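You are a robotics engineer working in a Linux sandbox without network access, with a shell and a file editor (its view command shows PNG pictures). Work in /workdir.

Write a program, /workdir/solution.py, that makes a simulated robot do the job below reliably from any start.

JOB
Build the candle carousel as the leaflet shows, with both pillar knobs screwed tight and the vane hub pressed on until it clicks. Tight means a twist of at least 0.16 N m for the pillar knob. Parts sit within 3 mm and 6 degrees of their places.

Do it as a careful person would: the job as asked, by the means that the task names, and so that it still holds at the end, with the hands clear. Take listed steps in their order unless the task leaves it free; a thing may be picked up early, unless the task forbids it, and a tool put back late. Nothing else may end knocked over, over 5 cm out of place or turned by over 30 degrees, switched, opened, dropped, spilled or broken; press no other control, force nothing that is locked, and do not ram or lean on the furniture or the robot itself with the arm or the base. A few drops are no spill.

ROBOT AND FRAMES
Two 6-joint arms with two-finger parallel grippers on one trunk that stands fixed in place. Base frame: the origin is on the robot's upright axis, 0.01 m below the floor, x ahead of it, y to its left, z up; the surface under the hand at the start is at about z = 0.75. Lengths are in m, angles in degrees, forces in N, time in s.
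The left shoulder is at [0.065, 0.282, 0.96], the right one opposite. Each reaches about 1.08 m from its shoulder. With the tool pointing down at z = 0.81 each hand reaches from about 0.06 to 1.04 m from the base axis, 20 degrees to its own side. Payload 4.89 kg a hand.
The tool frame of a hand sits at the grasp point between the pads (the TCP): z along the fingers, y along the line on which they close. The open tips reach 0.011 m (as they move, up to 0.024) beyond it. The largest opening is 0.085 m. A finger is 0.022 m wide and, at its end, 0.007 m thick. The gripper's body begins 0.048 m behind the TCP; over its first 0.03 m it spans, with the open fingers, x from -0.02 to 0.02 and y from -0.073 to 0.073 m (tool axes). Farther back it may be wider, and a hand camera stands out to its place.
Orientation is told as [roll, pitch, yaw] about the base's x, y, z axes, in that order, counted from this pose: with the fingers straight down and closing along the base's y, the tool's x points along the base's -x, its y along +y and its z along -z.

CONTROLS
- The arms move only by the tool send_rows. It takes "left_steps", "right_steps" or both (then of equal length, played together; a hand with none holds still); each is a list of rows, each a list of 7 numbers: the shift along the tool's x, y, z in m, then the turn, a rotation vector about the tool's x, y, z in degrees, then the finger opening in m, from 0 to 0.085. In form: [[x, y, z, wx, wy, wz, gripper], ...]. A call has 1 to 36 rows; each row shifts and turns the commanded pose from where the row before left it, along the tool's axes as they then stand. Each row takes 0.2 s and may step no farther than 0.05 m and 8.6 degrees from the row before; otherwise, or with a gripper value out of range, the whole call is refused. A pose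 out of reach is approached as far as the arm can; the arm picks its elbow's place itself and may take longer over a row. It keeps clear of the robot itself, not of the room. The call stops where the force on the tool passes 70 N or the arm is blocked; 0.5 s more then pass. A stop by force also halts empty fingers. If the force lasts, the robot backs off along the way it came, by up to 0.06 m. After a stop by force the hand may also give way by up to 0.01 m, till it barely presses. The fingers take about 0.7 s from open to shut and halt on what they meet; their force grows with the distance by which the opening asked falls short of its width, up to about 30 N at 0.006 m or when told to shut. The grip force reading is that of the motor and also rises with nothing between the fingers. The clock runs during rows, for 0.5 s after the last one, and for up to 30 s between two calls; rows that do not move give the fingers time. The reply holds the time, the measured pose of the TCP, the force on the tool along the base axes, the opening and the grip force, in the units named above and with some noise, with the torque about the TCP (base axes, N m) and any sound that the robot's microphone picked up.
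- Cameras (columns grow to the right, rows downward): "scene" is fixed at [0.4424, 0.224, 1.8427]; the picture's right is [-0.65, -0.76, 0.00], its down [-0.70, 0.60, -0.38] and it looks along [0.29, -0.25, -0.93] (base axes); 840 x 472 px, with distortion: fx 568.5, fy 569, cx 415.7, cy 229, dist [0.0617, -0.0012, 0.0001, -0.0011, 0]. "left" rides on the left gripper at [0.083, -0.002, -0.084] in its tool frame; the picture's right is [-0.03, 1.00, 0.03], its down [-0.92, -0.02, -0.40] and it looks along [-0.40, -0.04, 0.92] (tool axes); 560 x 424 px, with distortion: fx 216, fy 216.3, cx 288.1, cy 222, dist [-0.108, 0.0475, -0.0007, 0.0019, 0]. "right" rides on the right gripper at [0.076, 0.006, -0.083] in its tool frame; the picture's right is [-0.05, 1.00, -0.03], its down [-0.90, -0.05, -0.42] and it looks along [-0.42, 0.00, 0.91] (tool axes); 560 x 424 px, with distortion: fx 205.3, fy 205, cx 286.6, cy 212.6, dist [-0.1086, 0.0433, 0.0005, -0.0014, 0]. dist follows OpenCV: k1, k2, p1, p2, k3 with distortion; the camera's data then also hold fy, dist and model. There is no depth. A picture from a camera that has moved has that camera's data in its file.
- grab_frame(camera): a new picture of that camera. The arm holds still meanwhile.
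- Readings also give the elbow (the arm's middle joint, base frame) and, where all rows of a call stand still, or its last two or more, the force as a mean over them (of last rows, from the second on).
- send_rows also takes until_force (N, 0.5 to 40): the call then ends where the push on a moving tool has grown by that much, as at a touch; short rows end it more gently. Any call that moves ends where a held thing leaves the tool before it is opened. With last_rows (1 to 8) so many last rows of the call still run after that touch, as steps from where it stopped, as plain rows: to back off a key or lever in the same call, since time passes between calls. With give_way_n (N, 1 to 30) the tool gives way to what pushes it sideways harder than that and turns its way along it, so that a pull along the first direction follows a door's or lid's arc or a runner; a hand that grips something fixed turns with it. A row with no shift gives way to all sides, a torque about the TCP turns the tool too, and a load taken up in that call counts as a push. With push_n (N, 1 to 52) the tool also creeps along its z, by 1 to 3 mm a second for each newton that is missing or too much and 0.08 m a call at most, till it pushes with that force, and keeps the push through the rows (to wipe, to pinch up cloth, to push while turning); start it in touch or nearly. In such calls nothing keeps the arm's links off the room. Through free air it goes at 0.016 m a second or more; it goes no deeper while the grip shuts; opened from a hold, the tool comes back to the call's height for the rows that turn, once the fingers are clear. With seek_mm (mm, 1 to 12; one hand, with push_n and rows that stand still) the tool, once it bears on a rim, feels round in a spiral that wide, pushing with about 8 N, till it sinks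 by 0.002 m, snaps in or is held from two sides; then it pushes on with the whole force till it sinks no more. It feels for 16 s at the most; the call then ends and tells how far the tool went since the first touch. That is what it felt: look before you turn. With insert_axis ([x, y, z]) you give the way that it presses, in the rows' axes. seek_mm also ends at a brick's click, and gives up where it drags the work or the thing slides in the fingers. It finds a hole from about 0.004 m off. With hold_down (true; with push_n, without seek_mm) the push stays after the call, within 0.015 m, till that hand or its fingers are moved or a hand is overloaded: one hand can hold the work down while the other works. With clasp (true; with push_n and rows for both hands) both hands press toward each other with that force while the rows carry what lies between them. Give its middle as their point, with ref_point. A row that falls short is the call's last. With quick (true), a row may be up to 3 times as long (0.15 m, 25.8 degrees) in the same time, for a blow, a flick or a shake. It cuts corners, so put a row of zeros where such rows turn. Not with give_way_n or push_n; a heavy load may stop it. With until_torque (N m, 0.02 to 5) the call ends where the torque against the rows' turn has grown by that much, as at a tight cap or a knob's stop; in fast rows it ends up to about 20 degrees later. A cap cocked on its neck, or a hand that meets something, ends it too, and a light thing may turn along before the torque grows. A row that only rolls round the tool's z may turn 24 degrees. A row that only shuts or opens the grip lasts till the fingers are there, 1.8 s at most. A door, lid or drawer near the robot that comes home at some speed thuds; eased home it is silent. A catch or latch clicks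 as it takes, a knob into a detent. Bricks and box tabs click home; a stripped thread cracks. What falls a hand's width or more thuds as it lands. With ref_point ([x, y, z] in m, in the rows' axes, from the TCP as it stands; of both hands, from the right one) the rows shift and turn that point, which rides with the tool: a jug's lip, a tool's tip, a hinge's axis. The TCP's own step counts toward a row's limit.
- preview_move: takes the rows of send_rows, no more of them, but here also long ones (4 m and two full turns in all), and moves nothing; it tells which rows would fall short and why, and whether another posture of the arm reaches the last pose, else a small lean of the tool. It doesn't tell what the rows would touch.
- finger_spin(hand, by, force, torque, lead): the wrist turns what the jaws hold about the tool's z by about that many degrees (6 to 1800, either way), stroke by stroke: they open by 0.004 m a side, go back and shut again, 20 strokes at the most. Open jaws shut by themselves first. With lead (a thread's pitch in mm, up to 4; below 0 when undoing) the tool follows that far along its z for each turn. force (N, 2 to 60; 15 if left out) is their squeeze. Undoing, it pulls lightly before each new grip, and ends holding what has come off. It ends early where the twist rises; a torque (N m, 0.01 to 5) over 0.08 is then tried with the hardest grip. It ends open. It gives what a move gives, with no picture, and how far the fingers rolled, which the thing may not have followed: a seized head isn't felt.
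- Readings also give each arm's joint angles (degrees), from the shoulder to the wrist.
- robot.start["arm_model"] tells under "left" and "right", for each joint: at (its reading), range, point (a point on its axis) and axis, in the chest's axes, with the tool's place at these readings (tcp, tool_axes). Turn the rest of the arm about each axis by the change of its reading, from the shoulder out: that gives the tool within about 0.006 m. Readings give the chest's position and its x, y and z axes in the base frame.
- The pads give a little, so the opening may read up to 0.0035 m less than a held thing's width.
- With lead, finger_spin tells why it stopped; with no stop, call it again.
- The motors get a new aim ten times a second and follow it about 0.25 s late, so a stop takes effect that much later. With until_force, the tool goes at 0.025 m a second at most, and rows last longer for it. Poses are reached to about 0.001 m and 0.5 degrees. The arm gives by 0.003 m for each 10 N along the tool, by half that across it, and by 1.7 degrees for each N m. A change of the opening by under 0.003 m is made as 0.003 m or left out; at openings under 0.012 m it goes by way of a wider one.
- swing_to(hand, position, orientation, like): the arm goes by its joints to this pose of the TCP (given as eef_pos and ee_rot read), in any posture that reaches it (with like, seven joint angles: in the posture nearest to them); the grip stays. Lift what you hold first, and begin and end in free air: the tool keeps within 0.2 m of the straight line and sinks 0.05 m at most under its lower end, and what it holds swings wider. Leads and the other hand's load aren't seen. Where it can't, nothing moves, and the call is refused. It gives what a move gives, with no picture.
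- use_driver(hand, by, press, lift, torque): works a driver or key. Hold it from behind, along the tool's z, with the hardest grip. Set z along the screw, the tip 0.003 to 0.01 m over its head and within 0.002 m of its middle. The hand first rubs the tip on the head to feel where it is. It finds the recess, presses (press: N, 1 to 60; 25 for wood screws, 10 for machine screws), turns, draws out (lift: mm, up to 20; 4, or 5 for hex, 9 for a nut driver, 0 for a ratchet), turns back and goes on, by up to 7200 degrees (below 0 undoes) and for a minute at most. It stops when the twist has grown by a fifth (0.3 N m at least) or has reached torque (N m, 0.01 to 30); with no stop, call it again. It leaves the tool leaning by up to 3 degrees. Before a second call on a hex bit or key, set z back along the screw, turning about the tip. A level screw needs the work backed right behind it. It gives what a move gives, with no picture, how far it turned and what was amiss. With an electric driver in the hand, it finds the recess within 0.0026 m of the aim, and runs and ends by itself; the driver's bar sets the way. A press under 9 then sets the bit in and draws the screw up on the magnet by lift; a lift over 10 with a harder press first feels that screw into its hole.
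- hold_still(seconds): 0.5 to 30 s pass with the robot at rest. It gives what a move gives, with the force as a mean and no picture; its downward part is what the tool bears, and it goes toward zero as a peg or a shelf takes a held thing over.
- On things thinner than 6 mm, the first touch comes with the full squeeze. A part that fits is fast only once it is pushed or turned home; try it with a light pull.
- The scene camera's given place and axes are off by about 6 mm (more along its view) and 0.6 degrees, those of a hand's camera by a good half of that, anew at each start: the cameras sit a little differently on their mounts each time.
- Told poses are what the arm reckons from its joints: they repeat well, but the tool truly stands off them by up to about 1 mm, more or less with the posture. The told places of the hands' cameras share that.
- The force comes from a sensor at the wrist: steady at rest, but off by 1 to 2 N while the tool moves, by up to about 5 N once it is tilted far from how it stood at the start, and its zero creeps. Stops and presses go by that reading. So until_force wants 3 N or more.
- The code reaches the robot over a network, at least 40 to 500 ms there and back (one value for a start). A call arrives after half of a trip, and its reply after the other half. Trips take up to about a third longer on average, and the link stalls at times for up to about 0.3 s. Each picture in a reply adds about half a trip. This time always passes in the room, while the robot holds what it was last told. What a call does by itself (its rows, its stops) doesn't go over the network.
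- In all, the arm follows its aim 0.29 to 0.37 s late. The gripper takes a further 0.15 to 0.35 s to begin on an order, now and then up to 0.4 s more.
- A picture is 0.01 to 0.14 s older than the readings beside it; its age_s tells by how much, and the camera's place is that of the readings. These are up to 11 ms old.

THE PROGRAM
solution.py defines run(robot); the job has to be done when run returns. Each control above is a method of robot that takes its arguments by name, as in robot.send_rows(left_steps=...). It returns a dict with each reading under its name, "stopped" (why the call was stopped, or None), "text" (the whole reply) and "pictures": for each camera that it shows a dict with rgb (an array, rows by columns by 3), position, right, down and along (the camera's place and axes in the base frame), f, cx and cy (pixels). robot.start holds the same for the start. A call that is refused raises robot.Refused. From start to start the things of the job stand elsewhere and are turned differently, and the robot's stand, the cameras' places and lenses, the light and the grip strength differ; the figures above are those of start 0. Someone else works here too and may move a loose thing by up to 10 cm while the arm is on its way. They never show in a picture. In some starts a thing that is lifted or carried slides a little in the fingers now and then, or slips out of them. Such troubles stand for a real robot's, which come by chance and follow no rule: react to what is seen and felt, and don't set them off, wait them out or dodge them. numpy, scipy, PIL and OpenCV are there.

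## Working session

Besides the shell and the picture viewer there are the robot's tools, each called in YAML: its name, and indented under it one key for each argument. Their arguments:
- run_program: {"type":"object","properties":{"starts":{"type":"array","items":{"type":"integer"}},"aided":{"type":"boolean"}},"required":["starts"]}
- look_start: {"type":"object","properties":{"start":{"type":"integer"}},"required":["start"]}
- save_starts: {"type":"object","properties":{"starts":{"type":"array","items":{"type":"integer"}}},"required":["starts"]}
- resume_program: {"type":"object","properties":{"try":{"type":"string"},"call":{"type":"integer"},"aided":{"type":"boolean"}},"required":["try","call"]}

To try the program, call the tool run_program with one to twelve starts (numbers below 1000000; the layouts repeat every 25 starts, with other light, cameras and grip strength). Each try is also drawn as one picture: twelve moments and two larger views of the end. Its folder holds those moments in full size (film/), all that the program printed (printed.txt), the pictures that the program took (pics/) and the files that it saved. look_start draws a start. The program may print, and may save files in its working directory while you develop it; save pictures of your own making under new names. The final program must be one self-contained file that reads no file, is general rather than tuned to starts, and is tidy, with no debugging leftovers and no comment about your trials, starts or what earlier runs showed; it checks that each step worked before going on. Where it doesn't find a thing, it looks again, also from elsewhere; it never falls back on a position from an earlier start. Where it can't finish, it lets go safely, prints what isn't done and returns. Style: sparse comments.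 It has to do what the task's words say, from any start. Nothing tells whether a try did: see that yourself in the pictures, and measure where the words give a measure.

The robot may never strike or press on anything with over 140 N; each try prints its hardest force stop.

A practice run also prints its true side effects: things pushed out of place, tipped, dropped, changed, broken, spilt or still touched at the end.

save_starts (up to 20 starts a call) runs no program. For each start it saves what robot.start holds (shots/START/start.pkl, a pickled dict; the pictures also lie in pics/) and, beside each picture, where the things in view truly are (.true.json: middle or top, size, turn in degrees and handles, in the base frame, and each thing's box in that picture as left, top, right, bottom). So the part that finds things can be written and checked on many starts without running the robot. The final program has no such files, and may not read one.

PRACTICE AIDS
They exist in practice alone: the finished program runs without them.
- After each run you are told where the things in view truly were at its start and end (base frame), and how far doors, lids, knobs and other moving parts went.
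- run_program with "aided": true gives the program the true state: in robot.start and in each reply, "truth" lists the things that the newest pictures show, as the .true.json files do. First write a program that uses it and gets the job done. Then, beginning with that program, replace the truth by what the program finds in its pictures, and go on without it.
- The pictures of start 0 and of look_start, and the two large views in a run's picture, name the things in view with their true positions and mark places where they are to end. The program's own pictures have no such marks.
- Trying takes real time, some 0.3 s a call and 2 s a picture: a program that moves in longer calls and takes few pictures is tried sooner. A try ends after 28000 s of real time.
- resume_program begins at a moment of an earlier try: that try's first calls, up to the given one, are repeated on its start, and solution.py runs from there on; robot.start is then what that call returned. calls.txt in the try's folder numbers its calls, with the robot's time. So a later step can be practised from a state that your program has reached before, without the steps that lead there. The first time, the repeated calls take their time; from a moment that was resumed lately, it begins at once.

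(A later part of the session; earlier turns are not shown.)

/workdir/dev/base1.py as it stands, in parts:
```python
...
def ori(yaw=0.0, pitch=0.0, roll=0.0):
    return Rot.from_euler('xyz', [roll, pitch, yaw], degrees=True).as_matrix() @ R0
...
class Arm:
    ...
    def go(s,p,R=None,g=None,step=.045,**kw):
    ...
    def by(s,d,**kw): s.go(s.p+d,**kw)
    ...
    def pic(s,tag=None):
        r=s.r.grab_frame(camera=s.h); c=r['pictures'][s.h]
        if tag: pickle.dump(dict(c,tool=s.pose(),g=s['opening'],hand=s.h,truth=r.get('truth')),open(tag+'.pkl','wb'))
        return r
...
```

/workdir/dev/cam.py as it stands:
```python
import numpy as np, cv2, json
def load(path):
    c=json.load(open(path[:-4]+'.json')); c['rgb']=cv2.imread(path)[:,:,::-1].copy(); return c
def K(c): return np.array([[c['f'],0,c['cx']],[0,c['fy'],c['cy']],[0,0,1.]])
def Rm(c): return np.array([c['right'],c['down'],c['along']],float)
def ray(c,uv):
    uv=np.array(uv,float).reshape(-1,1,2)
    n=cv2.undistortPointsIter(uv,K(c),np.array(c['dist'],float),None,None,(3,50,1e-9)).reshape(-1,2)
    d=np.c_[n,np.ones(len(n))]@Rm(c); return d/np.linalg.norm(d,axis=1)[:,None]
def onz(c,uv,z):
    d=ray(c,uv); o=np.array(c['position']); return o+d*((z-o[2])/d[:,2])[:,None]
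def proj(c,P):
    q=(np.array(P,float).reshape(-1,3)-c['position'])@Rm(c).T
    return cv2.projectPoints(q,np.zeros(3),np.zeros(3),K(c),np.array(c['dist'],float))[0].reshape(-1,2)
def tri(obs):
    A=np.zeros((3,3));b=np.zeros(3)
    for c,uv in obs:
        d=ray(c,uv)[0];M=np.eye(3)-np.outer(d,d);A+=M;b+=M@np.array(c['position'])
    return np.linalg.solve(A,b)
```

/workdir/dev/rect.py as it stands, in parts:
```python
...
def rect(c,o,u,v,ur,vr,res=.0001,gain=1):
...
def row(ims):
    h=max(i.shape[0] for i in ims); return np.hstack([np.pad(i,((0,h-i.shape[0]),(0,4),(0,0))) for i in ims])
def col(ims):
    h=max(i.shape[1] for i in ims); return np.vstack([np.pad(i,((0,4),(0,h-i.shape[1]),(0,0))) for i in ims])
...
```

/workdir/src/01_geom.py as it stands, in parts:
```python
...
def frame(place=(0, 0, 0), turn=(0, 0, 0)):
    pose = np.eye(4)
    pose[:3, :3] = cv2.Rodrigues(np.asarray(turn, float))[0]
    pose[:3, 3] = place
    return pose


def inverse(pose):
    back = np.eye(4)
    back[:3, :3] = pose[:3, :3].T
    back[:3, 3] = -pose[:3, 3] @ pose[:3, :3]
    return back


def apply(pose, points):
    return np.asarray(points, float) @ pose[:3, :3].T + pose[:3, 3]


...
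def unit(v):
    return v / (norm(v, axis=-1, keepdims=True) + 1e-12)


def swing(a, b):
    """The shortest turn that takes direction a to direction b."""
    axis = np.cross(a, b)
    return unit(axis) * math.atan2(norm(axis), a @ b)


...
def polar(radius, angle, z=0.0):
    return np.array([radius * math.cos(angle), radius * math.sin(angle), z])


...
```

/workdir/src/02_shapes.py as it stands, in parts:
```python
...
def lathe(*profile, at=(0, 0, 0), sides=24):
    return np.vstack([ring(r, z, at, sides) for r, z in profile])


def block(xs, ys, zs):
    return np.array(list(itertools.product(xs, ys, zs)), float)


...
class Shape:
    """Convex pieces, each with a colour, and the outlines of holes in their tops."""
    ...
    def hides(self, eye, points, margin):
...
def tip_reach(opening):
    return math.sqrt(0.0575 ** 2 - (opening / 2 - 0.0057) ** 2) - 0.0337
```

View /workdir/tmp/a.png

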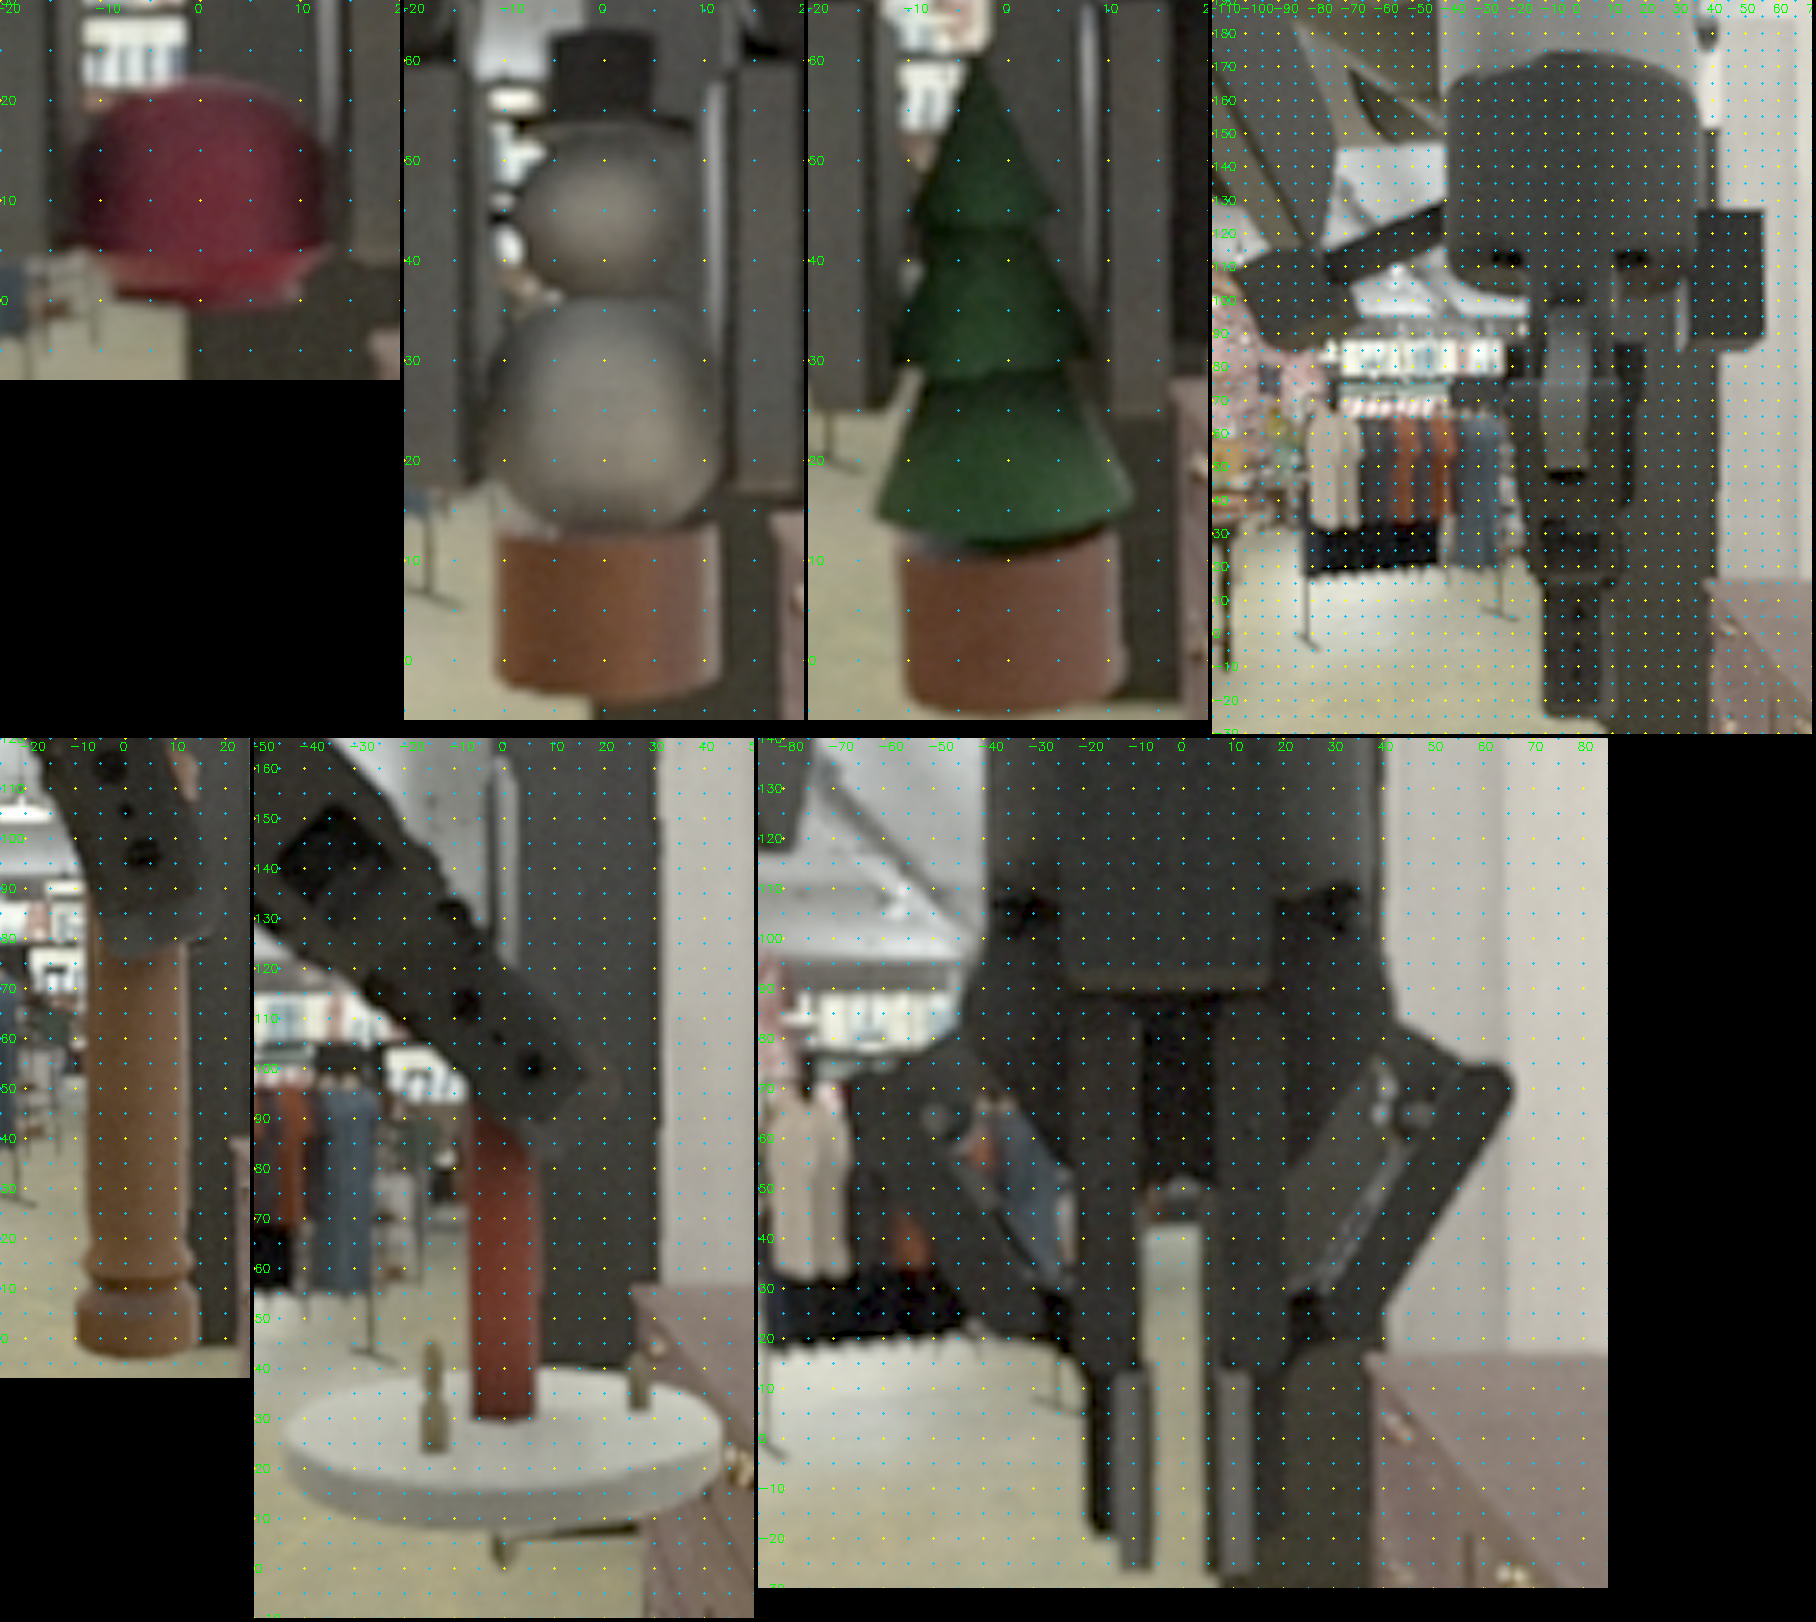

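```bash
cd /workdir; cat dev/base1.py > solution.py; cat >> solution.py <<'E'
def run(robot):
    L,Rr=Arm(robot,'left'),Arm(robot,'right'); z=.75; n=[0]
    tr=robot.start['truth']
    if abs(robot.start['left_eef_pos'][0]-.631)>1e-4:
        for i in range(6): robot.hold_still(seconds=20)
        robot.grab_frame(camera='scene'); return
    def V(a,t,d,R,tag):
        n[0]+=1; a.view(t,d,R,f'd{n[0]:02d}_{tag}')
    for a,o in((Rr,L),(L,Rr)):
        s=1 if a is Rr else -1
        o.go([.55,.5*s,1.1],ori()); a.go([.62,-.03,1.05],ori())
        for yaw,pit,roll,d in((0,0,0,.17),(70,0,0,.2),(130,0,0,.26),(-70,0,0,.2),(-130,0,0,.26),(0,-30,0,.19),(0,0,25,.2),(0,0,-25,.2),(0,0,0,.33)):
            a.go([.62,-.03,.97],ori(yaw,pit,roll)); V(a,[.66,-.04,.76],d,ori(yaw,pit,roll),'cal')
        a.go([.7,0,1.0],ori())
        for p,R in(([.8,0,.94],ori()),([.8,0,.94],ori(90)),([.8,0,.94],ori(-90)),([.8,0,.94],ori(-150*s)),([.79,-.07*s,.935],ori(0)),([.79,-.07*s,.935],ori(-60*s)),([.75,0,.95],ori(0,-40)),([.66,0,.93],ori(0,-40)),([.71,0,.84],ori(0,-35))):
            a.go(p,R); n[0]+=1; a.pic(f'd{n[0]:02d}_base')
        a.go([.62,0,.9]); a.go([.6,0,1.05],ori())
    L.go([.7,.45,1.0])
    for t,k in(([.753,.45,.756],'vane'),([.88,.326,.775],'rvane')):
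      for yaw,pit,roll in((0,0,0),(-80,0,0),(-160,0,0),(80,0,0),(0,-25,0),(-70,-25,0),(70,-25,0)):
        L.go(np.array(t)+[0,0,.12],ori(yaw,pit,roll)); V(L,t,.13 if not pit else .15,ori(yaw,pit,roll),k)
      L.by([0,0,.1])
    L.go([.55,.5,1.1],ori()); Rr.go([.66,-.25,1.05],ori())
    for p,R in(([.7,-.22,.85],ori()),([.7,-.22,.83],ori()),([.7,-.21,.85],ori(80)),([.69,-.22,.85],ori(-80)),([.68,-.2,.83],ori(0,-30)),([.64,-.34,.8],ori()),([.64,-.34,.8],ori(90)),([.62,-.34,.805],ori(0,-30)),
                ([.74,-.39,.85],ori(0,-30)),([.77,-.42,.85],ori(80,-25)),([.77,-.42,.85],ori(40,0)),([.77,-.42,1.0],ori(40,0)),([.87,-.29,.96],ori(90,0)),([.87,-.29,.96],ori(0,0)),([.87,-.25,.96],ori(-90,0)),([.87,-.25,.96],ori(-160,0)),([.8,-.29,.96],ori(0,-40)),([.82,-.28,.88],ori(0,-40))):
        Rr.go(p,R); n[0]+=1; Rr.pic(f'd{n[0]:02d}_small')
    Rr.go([.75,-.28,.96]); Rr.go([.6,-.3,1.05],ori())
E
cat > src/04_vision.py <<'E'
# ------------------------------------------------------------------ vision

class Thing:
    def __init__(self, kind, pose):
        self.kind, self.shape, self.pose = kind, SHAPES[kind], pose
        self.fitted = False

    @property
    def place(self):
        return self.pose[:3, 3]

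    @property
    def middle(self):
        return apply(self.pose, self.shape.middle)


class View:
    """A picture with its camera. `mount.fix` corrects the camera's told pose."""

    MIX = np.float32([[0.30, 0.55, 0.15], [0.9, -0.9, 0.0], [0.3, 0.3, -0.6]])

    def __init__(self, picture, mount, blockers=()):
        self.rgb, self.mount, self.blockers = picture["rgb"], mount, list(blockers)
        self.told = frame(picture["position"])
        self.told[:3, :3] = np.column_stack([picture[k] for k in ("right", "down", "along")])
        self.focal = np.array([picture["f"], picture.get("fy", picture["f"])])
        self.centre = np.array([picture["cx"], picture["cy"]])
        self.dist = np.array(picture.get("dist", np.zeros(5)), float)
        self.size = np.array(self.rgb.shape[1::-1])
        self.image = cv2.GaussianBlur(np.float32(self.rgb) @ self.MIX.T, (0, 0), 0.5)

    @property
    def pose(self):
        return self.told @ self.mount.fix

    @property
    def eye(self):
        return self.pose[:3, 3]

    def project(self, points):
        q = apply(inverse(self.pose), points)
        depth = np.maximum(q[..., 2], 1e-3)
        x, y = q[..., 0] / depth, q[..., 1] / depth
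        k1, k2, p1, p2, k3 = self.dist
        rr = np.minimum(x * x + y * y, 5.0)
        scale = 1 + rr * (k1 + rr * (k2 + rr * k3))
        return np.stack([x * scale + 2 * p1 * x * y + p2 * (rr + 2 * x * x),
                         y * scale + 2 * p2 * x * y + p1 * (rr + 2 * y * y)], -1) * self.focal + self.centre

    def rays(self, pixels):
        flat = (np.reshape(pixels, (-1, 1, 2)) - self.centre) / self.focal
        flat = cv2.undistortPointsIter(flat, np.eye(3), self.dist, None, None, (3, 30, 1e-7))[:, 0]
        return unit(np.column_stack([flat, np.ones(len(flat))]) @ self.pose[:3, :3].T)

    def at_height(self, pixels, z):
        rays = self.rays(pixels)
        return self.eye + rays * ((z - self.eye[2]) / np.minimum(rays[:, 2:], -1e-3))

    def contains(self, pixels, border=6):
        return ((pixels > border) & (pixels < self.size - border)).all(-1)

    def unblocked(self, points, others=()):
        free = self.contains(self.project(points))
        eye = self.eye
        rays = unit(points - eye)
        for shape, pose in self.blockers + [(t.shape, t.pose) for t in others]:
            to = apply(pose, shape.middle) - eye
            near = free & (to @ to - (rays @ to) ** 2 < (shape.radius + 3 * MM) ** 2)
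            if near.any():
                back = inverse(pose)
                free[near] = ~shape.hides(apply(back, eye), apply(back, points[near]), 1.2 * MM)
        return free


def sample(image, pixels):
    return cv2.remap(image, np.float32(pixels), None, cv2.INTER_LINEAR, borderMode=cv2.BORDER_REPLICATE)


class Outline:
    """The edge points of a thing that one view should show, and the edges found near them."""

    def __init__(self, thing, view, others):
        self.thing, self.view = thing, view
        eye = apply(inverse(thing.pose), view.eye)
        chosen = thing.shape.outline(eye, 1.5 * norm(eye - thing.shape.middle) / view.focal[0])
        others = [t for t in others if t is not thing]
        chosen = chosen[view.unblocked(apply(thing.pose, thing.shape.points[chosen]), others)]
        self.points, self.tangents = thing.shape.points[chosen], thing.shape.tangents[chosen]

    def pixels(self):
        return self.view.project(apply(self.thing.pose, self.points))

    def search(self, reach):
        pixels = self.pixels()
        along = unit(self.view.project(apply(self.thing.pose, self.points + 0.1 * MM * self.tangents)) - pixels)
        self.normals = along[:, ::-1] * (1, -1)
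        steps = np.arange(-reach - 1, reach + 1.01, 0.5)
        line = pixels[:, None] + steps[:, None] * self.normals[:, None]
        colours = sum(sample(self.view.image, line + side * along[:, None]) for side in (-0.7, 0.7)) / 2
        slope = norm(colours[:, 2:] - colours[:, :-2], axis=2)
        before, here, after, steps = slope[:, :-2], slope[:, 1:-1], slope[:, 2:], steps[2:-2]
        peaks = np.where((here >= before) & (here > after), here, 0)
        best = np.arange(len(pixels)), (peaks * np.exp(-(steps / reach) ** 2)).argmax(1)
        bend = np.minimum(before[best] - 2 * here[best] + after[best], -1e-6)
        offset = steps[best[1]] + np.clip(0.25 * (before[best] - after[best]) / bend, -0.25, 0.25)
        self.found = pixels + offset[:, None] * self.normals
        self.strength = np.clip((peaks[best] - 2.0) / 8.0, 0, 1)

    def misses(self):
        return ((self.pixels() - self.found) * self.normals).sum(1)


def solve(pairs, update, sigmas, others=(), reaches=(6, 4, 3, 2, 2)):
    """Fits the numbers that `update` applies, near zero by `sigmas`, to the edges of (thing, view) pairs."""
    sigmas = np.asarray(sigmas, float)
    x = np.zeros(len(sigmas))
    update(x)
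    for reach in reaches:
        outlines = [o for o in (Outline(t, v, others) for t, v in pairs) if len(o.points) > 3]
        if not outlines:
            break
        for outline in outlines:
            outline.search(reach)

        def misses(at):
            update(at * sigmas)
            return np.concatenate([o.misses() for o in outlines])

        miss = misses(x)
        slopes = np.column_stack([(misses(x + 0.01 * e) - miss) / 0.01 for e in np.eye(len(x))])
        strength = np.concatenate([o.strength for o in outlines])
        step = np.zeros(len(x))
        for scale in (1.0, 0.5, 0.3, 0.2, 0.2):
            weighted = slopes.T * (strength / (1 + ((miss + slopes @ step) / (scale * reach)) ** 2))
            step = -np.linalg.solve(weighted @ slopes + np.eye(len(x)), weighted @ miss + x)
        x += step
        update(x * sigmas)
    return x * sigmas


def refine(thing, views, sigmas, others=(), axes=None, **options):
    """Moves a thing onto its edges: by three shifts along `axes` and three turns about them."""
    axes = frame(thing.middle) if axes is None else axes
    local = inverse(axes) @ thing.pose
    free = np.flatnonzero(sigmas)

    def update(x):
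        change = np.zeros(6)
        change[free] = x
        thing.pose = axes @ frame(change[:3], change[3:]) @ local

    solve([(thing, v) for v in views], update, np.array(sigmas)[free], others, **options)
    return agreement(thing, views, others)


def agreement(thing, views, others=()):
    """The share of a thing's visible outline that lies on edges."""
    scores = []
    for view in views:
        outline = Outline(thing, view, others)
        if len(outline.points) > 3:
            outline.search(2)
            scores += list(outline.strength * np.exp(-(outline.misses() / 0.9) ** 2))
    return sum(scores) / (len(scores) + 5)


E
```

```text
(no output)
```

run_program:
  starts: [0,1,2]
  aided: true

```text
start 0: the program ran to its end; ended at 308 s after 185 calls; force stops 0; side effects: none; picture: runs/009_start0/film.png
truly, at the start (base frame, m): carousel base middle [0.814, 0.0, 0.828], turned -112.0 degrees; turntable middle [0.871, -0.291, 0.841], turned -156.0 degrees; snowman middle [0.79, -0.451, 0.78], turned 172.0 degrees; fir tree middle [0.803, -0.23, 0.78], turned -24.0 degrees; fir tree middle [0.745, -0.362, 0.78], turned -88.0 degrees; pillar middle [0.913, -0.175, 0.818], turned 172.0 degrees; pillar middle [0.904, -0.233, 0.818], turned -43.0 degrees; crossbar middle [0.686, 0.061, 0.756], turned -101.0 degrees; vane middle [0.753, 0.45, 0.756], turned -86.0 degrees; vane middle [0.651, 0.302, 0.761], turned -105.0 degrees; vane middle [0.762, 0.176, 0.756], turned -90.0 degrees; vane middle [0.893, 0.326, 0.772], turned 0.0 degrees; vane middle [0.972, 0.23, 0.756], turned -41.0 degrees; vane middle [0.93, 0.143, 0.756], turned -3.0 degrees; cream tealight middle [0.7, -0.485, 0.758], turned -44.0 degrees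; cream tealight middle [1.027, -0.339, 0.758], turned -135.0 degrees
truly, at the end (base frame, m): carousel base middle [0.814, 0.0, 0.828], turned -112.0 degrees; turntable middle [0.871, -0.291, 0.841], turned -156.0 degrees; snowman middle [0.79, -0.451, 0.78], turned 172.0 degrees; fir tree middle [0.803, -0.23, 0.78], turned -24.0 degrees; fir tree middle [0.745, -0.362, 0.78], turned -88.0 degrees; pillar middle [0.913, -0.175, 0.818], turned 172.0 degrees; pillar middle [0.904, -0.233, 0.818], turned -43.0 degrees; crossbar middle [0.686, 0.061, 0.756], turned -101.0 degrees; vane middle [0.753, 0.45, 0.756], turned -86.0 degrees; vane middle [0.651, 0.302, 0.761], turned -105.0 degrees; vane middle [0.762, 0.176, 0.756], turned -90.0 degrees; vane middle [0.893, 0.326, 0.772], turned 0.0 degrees; vane middle [0.972, 0.23, 0.756], turned -41.0 degrees; vane middle [0.93, 0.143, 0.756], turned -3.0 degrees; cream tealight middle [0.7, -0.485, 0.758], turned -44.0 degrees; cream tealight middle [1.027, -0.339, 0.758], turned -135.0 degrees

start 1: the program ran to its end; ended at 125 s after 7 calls; force stops 0; side effects: none; picture: runs/009_start1/film.png
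truly, at the start (base frame, m): carousel base middle [0.923, -0.109, 0.812], turned 94.0 degrees; turntable middle [0.967, -0.541, 0.825], turned -46.0 degrees; snowman middle [0.969, -0.285, 0.764], turned -66.0 degrees; fir tree middle [0.648, -0.119, 0.764], turned 30.0 degrees; fir tree middle [0.927, -0.287, 0.764], turned -176.0 degrees; pillar middle [0.916, -0.383, 0.802], turned -89.0 degrees; pillar middle [0.91, -0.429, 0.802], turned 34.0 degrees; crossbar middle [0.732, -0.08, 0.74], turned 86.0 degrees; vane middle [0.7, 0.304, 0.741], turned 56.0 degrees; vane middle [0.624, 0.091, 0.741], turned 80.0 degrees; vane middle [0.72, 0.112, 0.741], turned 82.0 degrees; vane middle [0.818, 0.317, 0.741], turned 28.0 degrees; vane middle [0.817, 0.111, 0.756], turned -18.0 degrees; vane middle [0.795, 0.042, 0.756], turned -18.0 degrees; cream tealight middle [0.691, -0.551, 0.742], turned -20.0 degrees; cream tealight middle [0.681, -0.375, 0.742], turned -118.0 degrees
truly, at the end (base frame, m): carousel base middle [0.923, -0.109, 0.812], turned 94.0 degrees; turntable middle [0.967, -0.541, 0.825], turned -46.0 degrees; snowman middle [0.969, -0.285, 0.764], turned -66.0 degrees; fir tree middle [0.648, -0.119, 0.764], turned 30.0 degrees; fir tree middle [0.927, -0.287, 0.764], turned -176.0 degrees; pillar middle [0.916, -0.383, 0.802], turned -89.0 degrees; pillar middle [0.91, -0.429, 0.802], turned 34.0 degrees; crossbar middle [0.732, -0.08, 0.74], turned 86.0 degrees; vane middle [0.7, 0.304, 0.741], turned 56.0 degrees; vane middle [0.624, 0.091, 0.741], turned 80.0 degrees; vane middle [0.72, 0.112, 0.741], turned 82.0 degrees; vane middle [0.818, 0.317, 0.741], turned 28.0 degrees; vane middle [0.817, 0.111, 0.756], turned -18.0 degrees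; vane middle [0.795, 0.042, 0.756], turned -18.0 degrees; cream tealight middle [0.691, -0.551, 0.742], turned -20.0 degrees; cream tealight middle [0.681, -0.375, 0.742], turned -118.0 degrees

start 2: the program ran to its end; ended at 125 s after 7 calls; force stops 0; side effects: none; picture: runs/009_start2/film.png
truly, at the start (base frame, m): carousel base middle [0.891, -0.053, 0.808], turned -64.0 degrees; turntable middle [1.067, -0.399, 0.809], turned 69.0 degrees; snowman middle [0.901, -0.377, 0.76], turned -177.0 degrees; fir tree middle [0.899, -0.261, 0.76], turned 158.0 degrees; fir tree middle [0.753, -0.358, 0.76], turned -54.0 degrees; pillar middle [1.011, -0.234, 0.798], turned -152.0 degrees; pillar middle [1.019, -0.295, 0.798], turned -46.0 degrees; crossbar middle [0.72, -0.005, 0.736], turned -62.0 degrees; vane middle [0.763, 0.379, 0.737], turned -79.0 degrees; vane middle [0.811, 0.231, 0.737], turned 105.0 degrees; vane middle [0.853, 0.408, 0.737], turned 39.0 degrees; vane middle [0.907, 0.269, 0.753], turned 17.0 degrees; vane middle [0.928, 0.2, 0.753], turned 16.0 degrees; vane middle [0.948, 0.131, 0.753], turned 17.0 degrees; cream tealight middle [0.692, -0.548, 0.738], turned -98.0 degrees; cream tealight middle [0.767, -0.456, 0.738], turned 19.0 degrees
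truly, at the end (base frame, m): carousel base middle [0.891, -0.053, 0.808], turned -64.0 degrees; turntable middle [1.067, -0.399, 0.809], turned 69.0 degrees; snowman middle [0.901, -0.377, 0.76], turned -177.0 degrees; fir tree middle [0.899, -0.261, 0.76], turned 158.0 degrees; fir tree middle [0.753, -0.358, 0.76], turned -54.0 degrees; pillar middle [1.011, -0.234, 0.798], turned -152.0 degrees; pillar middle [1.019, -0.295, 0.798], turned -46.0 degrees; crossbar middle [0.72, -0.005, 0.736], turned -62.0 degrees; vane middle [0.763, 0.379, 0.737], turned -79.0 degrees; vane middle [0.811, 0.231, 0.737], turned 105.0 degrees; vane middle [0.853, 0.408, 0.737], turned 39.0 degrees; vane middle [0.907, 0.269, 0.753], turned 17.0 degrees; vane middle [0.928, 0.2, 0.753], turned 16.0 degrees; vane middle [0.948, 0.131, 0.753], turned 17.0 degrees; cream tealight middle [0.692, -0.548, 0.738], turned -98.0 degrees; cream tealight middle [0.767, -0.456, 0.738], turned 19.0 degrees
```

```bash
cd /workdir; cat > src/03_parts.py <<'E'
def hand_boxes(opening, lens):
    """The hand as boxes (pose, half size) in its tool frame; the fingertips come first."""
    tip, half = tip_reach(opening), opening / 2

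    def link(a, b, width, thickness):
        a, b = np.array(a, float), np.array(b, float)
        return frame((a + b) / 2, swing(Z, unit(b - a))), np.array([width, thickness, norm(b - a)]) / 2

    boxes = [link((0, s * (half + 0.0037), tip - 0.0375), (0, s * (half + 0.0037), tip), 0.022, 0.0074)
             for s in (1, -1)]
    for s in (1, -1):
        knuckle = (0, s * 0.062, -0.070 - 0.24 * opening)
        boxes += [link((0, s * (half + 0.010), tip - 0.048), (0, s * (half + 0.010), tip - 0.006), 0.017, 0.007),
                  link((0, s * (half + 0.018), tip - 0.060), (0, s * (half + 0.018), tip - 0.039), 0.028, 0.036),
                  link((0, s * 0.0132, -0.078), (0, s * (half + 0.0085), tip - 0.039), 0.039, 0.014),
                  link(knuckle, (0, s * (half + 0.028), tip - 0.046), 0.028, 0.014)]
    camera = lens @ frame((0, 0, -0.012))
    return boxes + [link((0, 0, -0.110), (0, 0, -0.049), 0.040, 0.086),
                    link((-0.047, 0, -0.126), (-0.047, 0, -0.082), 0.024, 0.038),
                    link((0.036, 0, -0.126), camera[:3, 3], 0.012, 0.024),
                    (camera, np.array([0.015, 0.018, 0.014]))]


def hand_shape(opening, lens):
    return Shape([("dark", apply(pose, block(*zip(-half, half))) / MM)
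                  for pose, half in hand_boxes(opening, lens)[:11]], spacing=1.0)


E
cat > dev/lib.py <<'E'
import os; os.environ['OPENBLAS_NUM_THREADS']='1'
import glob,pickle,sys,time,json
for f in sorted(glob.glob('/workdir/src/*.py')): exec(compile(open(f).read(),f,'exec'))
np.set_printoptions(precision=4,suppress=True,linewidth=200)
class Mnt:
    def __init__(s,fix=None): s.fix=np.eye(4) if fix is None else fix
def pview(f,mounts):
    c=pickle.load(open(f,'rb')); T=frame(c['tool'][0]); T[:3,:3]=c['tool'][1]
    v=View(c,mounts[c['hand']]); v.blockers=[(hand_shape(c['g'],inverse(T)@v.told),T)]; v.name=f.split('/')[-1]; v.hand=c['hand']; v.tool=T; return v
def asdict(v):
    P=v.pose; return dict(rgb=v.rgb,position=P[:3,3],right=P[:3,0],down=P[:3,1],along=P[:3,2],f=v.focal[0],fy=v.focal[1],cx=v.centre[0],cy=v.centre[1],dist=v.dist)
def overlay(v,things,others=(),size=420,pad=12,found=False,box=None):
    uv=np.vstack([v.project(apply(t.pose,t.shape.points)) for t in things]); lo,hi=np.maximum(uv.min(0)-pad,0),np.minimum(uv.max(0)+pad,v.size)
    if box is not None: lo,hi=np.array(box[:2]),np.array(box[2:])
    k=size/max((hi-lo).max(),10); c=(lo+hi)/2; M=np.array([[k,0,size/2-k*c[0]],[0,k,size/2-k*c[1]]])
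    im=cv2.warpAffine(v.rgb,M,(size,size),flags=cv2.INTER_CUBIC)[:,:,::-1].copy()
    for t in things:
        o=Outline(t,v,others)
        if len(o.points)<4: continue
        for p in o.pixels()@M[:,:2].T+M[:,2]: cv2.circle(im,(int(p[0]*16),int(p[1]*16)),10,(255,255,0),-1,cv2.LINE_AA,4)
    cv2.putText(im,getattr(v,'name',''),(2,12),0,.4,(0,255,0)); return im
def grid(ims,cols,out='/workdir/tmp/a.png'):
    ims=list(ims)
    while len(ims)%cols: ims.append(ims[0]*0)
    cv2.imwrite(out,np.vstack([np.hstack(ims[i:i+cols]) for i in range(0,len(ims),cols)]))
E
cat > dev/cal0.py <<'E'
exec(open('/workdir/dev/lib.py').read())
SHAPES={'tea':Shape([('white',lathe((19,15.9),(19,16),sides=48))])}
M={'left':Mnt(),'right':Mnt()}
V=[pview(f,M) for f in sorted(glob.glob('/workdir/runs/009_start0/d*cal.pkl'))]
for h in M:
    vs=[v for v in V if v.hand==h]; st=np.array([[.673,-.09],[.638,-.145]])
    T=[Thing('tea',np.eye(4)) for _ in st]
    def up(x):
        M[h].fix=frame(x[:3],x[3:6])
        for i,t in enumerate(T): t.pose=frame([*(st[i]+x[7+2*i:9+2*i]),.75+x[6]])
    t0=time.time(); x=solve([(t,v) for t in T for v in vs],up,[.004]*3+[.007]*3+[.01]*5,reaches=(14,10,6,3,2,2,2)); print(h,x[:3]*1e3,x[3:6]/DEG,[t.place for t in T],time.time()-t0)
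    for v in vs:
        s=''
        for t in T:
            o=Outline(t,v,())
            if len(o.points)<20: continue
            o.search(2); m=o.misses(); c=unit(o.pixels()-o.pixels().mean(0)); A=np.c_[o.normals,np.sign((c*o.normals).sum(1))]; b=np.linalg.lstsq(A,m,rcond=None)[0]; s+=f'{b.round(2)} {np.std(m-A@b):.2f}  '
        print(v.name,s)
pickle.dump({h:M[h].fix for h in M},open('/workdir/dev/fix0.pkl','wb'))
E
python3 dev/cal0.py
```

```text
left [ 0.2999 -1.0885  5.5619] [ 0.0712  0.0048 -0.4247] [array([ 0.6726, -0.0896,  0.7498]), array([ 0.6423, -0.1427,  0.7498])] 0.12752676010131836
d19_cal.pkl [-0.11 -0.26 -0.06] 0.15  [-0.15 -0.18  0.05] 0.14  
d20_cal.pkl [0.02 0.16 0.  ] 0.12  [-0.07  0.13  0.02] 0.13  
d21_cal.pkl [ 0.11 -0.01  0.02] 0.15  [ 0.06  0.04 -0.08] 0.08  
d22_cal.pkl [ 0.19 -0.01 -0.06] 0.14  [ 0.25  0.03 -0.02] 0.09  
d23_cal.pkl [-0.12 -0.04 -0.11] 0.13  [ 0.05 -0.23 -0.09] 0.10  
d24_cal.pkl [-0.02 -0.05 -0.05] 0.12  [-0.03 -0.07  0.03] 0.13  
d25_cal.pkl [-0.    0.13 -0.07] 0.13  [-0.03  0.16  0.13] 0.17  
d26_cal.pkl [-0.11 -0.11 -0.04] 0.11  [-0.1  -0.11  0.03] 0.10  
d27_cal.pkl [ 0.12  0.09 -0.12] 0.10  [ 0.03  0.14 -0.09] 0.12  
right [ 0.0387 -0.8433 -3.9569] [ 0.0129 -0.0493 -0.3421] [array([ 0.6724, -0.0896,  0.7498]), array([ 0.642 , -0.1428,  0.7498])] 0.125138521194458
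d01_cal.pkl [ 0.1   0.02 -0.01] 0.11  [ 0.05 -0.    0.04] 0.12  
d02_cal.pkl [-0.05 -0.04  0.09] 0.10  [-0.16 -0.15  0.11] 0.11  
d03_cal.pkl [0.14 0.   0.  ] 0.12  [0.04 0.1  0.06] 0.08  
d04_cal.pkl [-0.15 -0.05 -0.08] 0.09  [-0.01 -0.16  0.01] 0.10  
d05_cal.pkl [-0.08  0.02 -0.05] 0.13  [-0.04 -0.07 -0.06] 0.12  
d06_cal.pkl [-0.15 -0.02 -0.01] 0.11  [-0.21  0.01  0.02] 0.15  
d07_cal.pkl [ 0.11 -0.02 -0.14] 0.10  [ 0.02 -0.01  0.03] 0.12  
d08_cal.pkl [ 0.09  0.07 -0.04] 0.10  [ 0.08 -0.03  0.01] 0.11  
d09_cal.pkl [ 0.02  0.13 -0.06] 0.07  [-0.01  0.22 -0.05] 0.09  
```

```bash
cd /workdir/dev; cat > d9.py <<'E'
exec(open('/workdir/dev/lib.py').read())
from rect import rect,row,col
M={h:Mnt(f) for h,f in pickle.load(open('/workdir/dev/fix0.pkl','rb')).items()}
V={int(f.split('/')[-1][1:3]):pview(f,M) for f in sorted(glob.glob('/workdir/runs/009_start0/d*.pkl'))}
def top(n,o,yaw,ur,vr,res,g=1): return rect(asdict(V[n]),o,polar(1,yaw*DEG),polar(1,(yaw+90)*DEG),ur,vr,res,g)
def side(n,o,yaw,ur,vr,res,g=1): return rect(asdict(V[n]),o,polar(1,yaw*DEG),Z,ur,vr,res,g)
E
ls ../runs/009_start0 | tr '\n' ' '; python3 -c "
exec(open('d9.py').read())
a=row([top(11,[.814,0,.768],-112,(-110,110),(-110,110),.0004),side(18,[.814,0,.75],-90,(-110,110),(-40,70),.0003),top(52,[.7,-.22,.766],0,(-50,50),(-60,60),.0002)])
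b=row([top(1,[.686,.061,.762],-101,(-95,95),(-20,20),.0002),top(44,[.893,.326,.78],0,(-65,60),(-25,25),.00015)])
c=row([side(49,[.893,.326,.75],0,(-65,60),(-10,50),.00015),top(37,[.753,.45,.753],-86,(-60,60),(-28,28),.00015)])
d=row([top(64,[.871,-.291,.79],0,(-50,50),(-50,50),.0003),top(65,[.89,-.24,.762],-108,(-120,120),(-70,70),.0004),top(47,[.85,.25,.768],90,(-120,120),(-50,50),.0004),side(16,[.814,0,.75],-112,(60,90),(110,170),.0002)])
cv2.imwrite('../tmp/a.png',col([a,b,c,d]))"
```

```text
calls.txt d01_cal.pkl d02_cal.pkl d03_cal.pkl d04_cal.pkl d05_cal.pkl d06_cal.pkl d07_cal.pkl d08_cal.pkl d09_cal.pkl d10_base.pkl d11_base.pkl d12_base.pkl d13_base.pkl d14_base.pkl d15_base.pkl d16_base.pkl d17_base.pkl d18_base.pkl d19_cal.pkl d20_cal.pkl d21_cal.pkl d22_cal.pkl d23_cal.pkl d24_cal.pkl d25_cal.pkl d26_cal.pkl d27_cal.pkl d28_base.pkl d29_base.pkl d30_base.pkl d31_base.pkl d32_base.pkl d33_base.pkl d34_base.pkl d35_base.pkl d36_base.pkl d37_vane.pkl d38_vane.pkl d39_vane.pkl d40_vane.pkl d41_vane.pkl d42_vane.pkl d43_vane.pkl d44_rvane.pkl d45_rvane.pkl d46_rvane.pkl d47_rvane.pkl d48_rvane.pkl d49_rvane.pkl d50_rvane.pkl d51_small.pkl d52_small.pkl d53_small.pkl d54_small.pkl d55_small.pkl d56_small.pkl d57_small.pkl d58_small.pkl d59_small.pkl d60_small.pkl d61_small.pkl d62_small.pkl d63_small.pkl d64_small.pkl d65_small.pkl d66_small.pkl d67_small.pkl d68_small.pkl film film.png pics printed.txt solution.py 
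```

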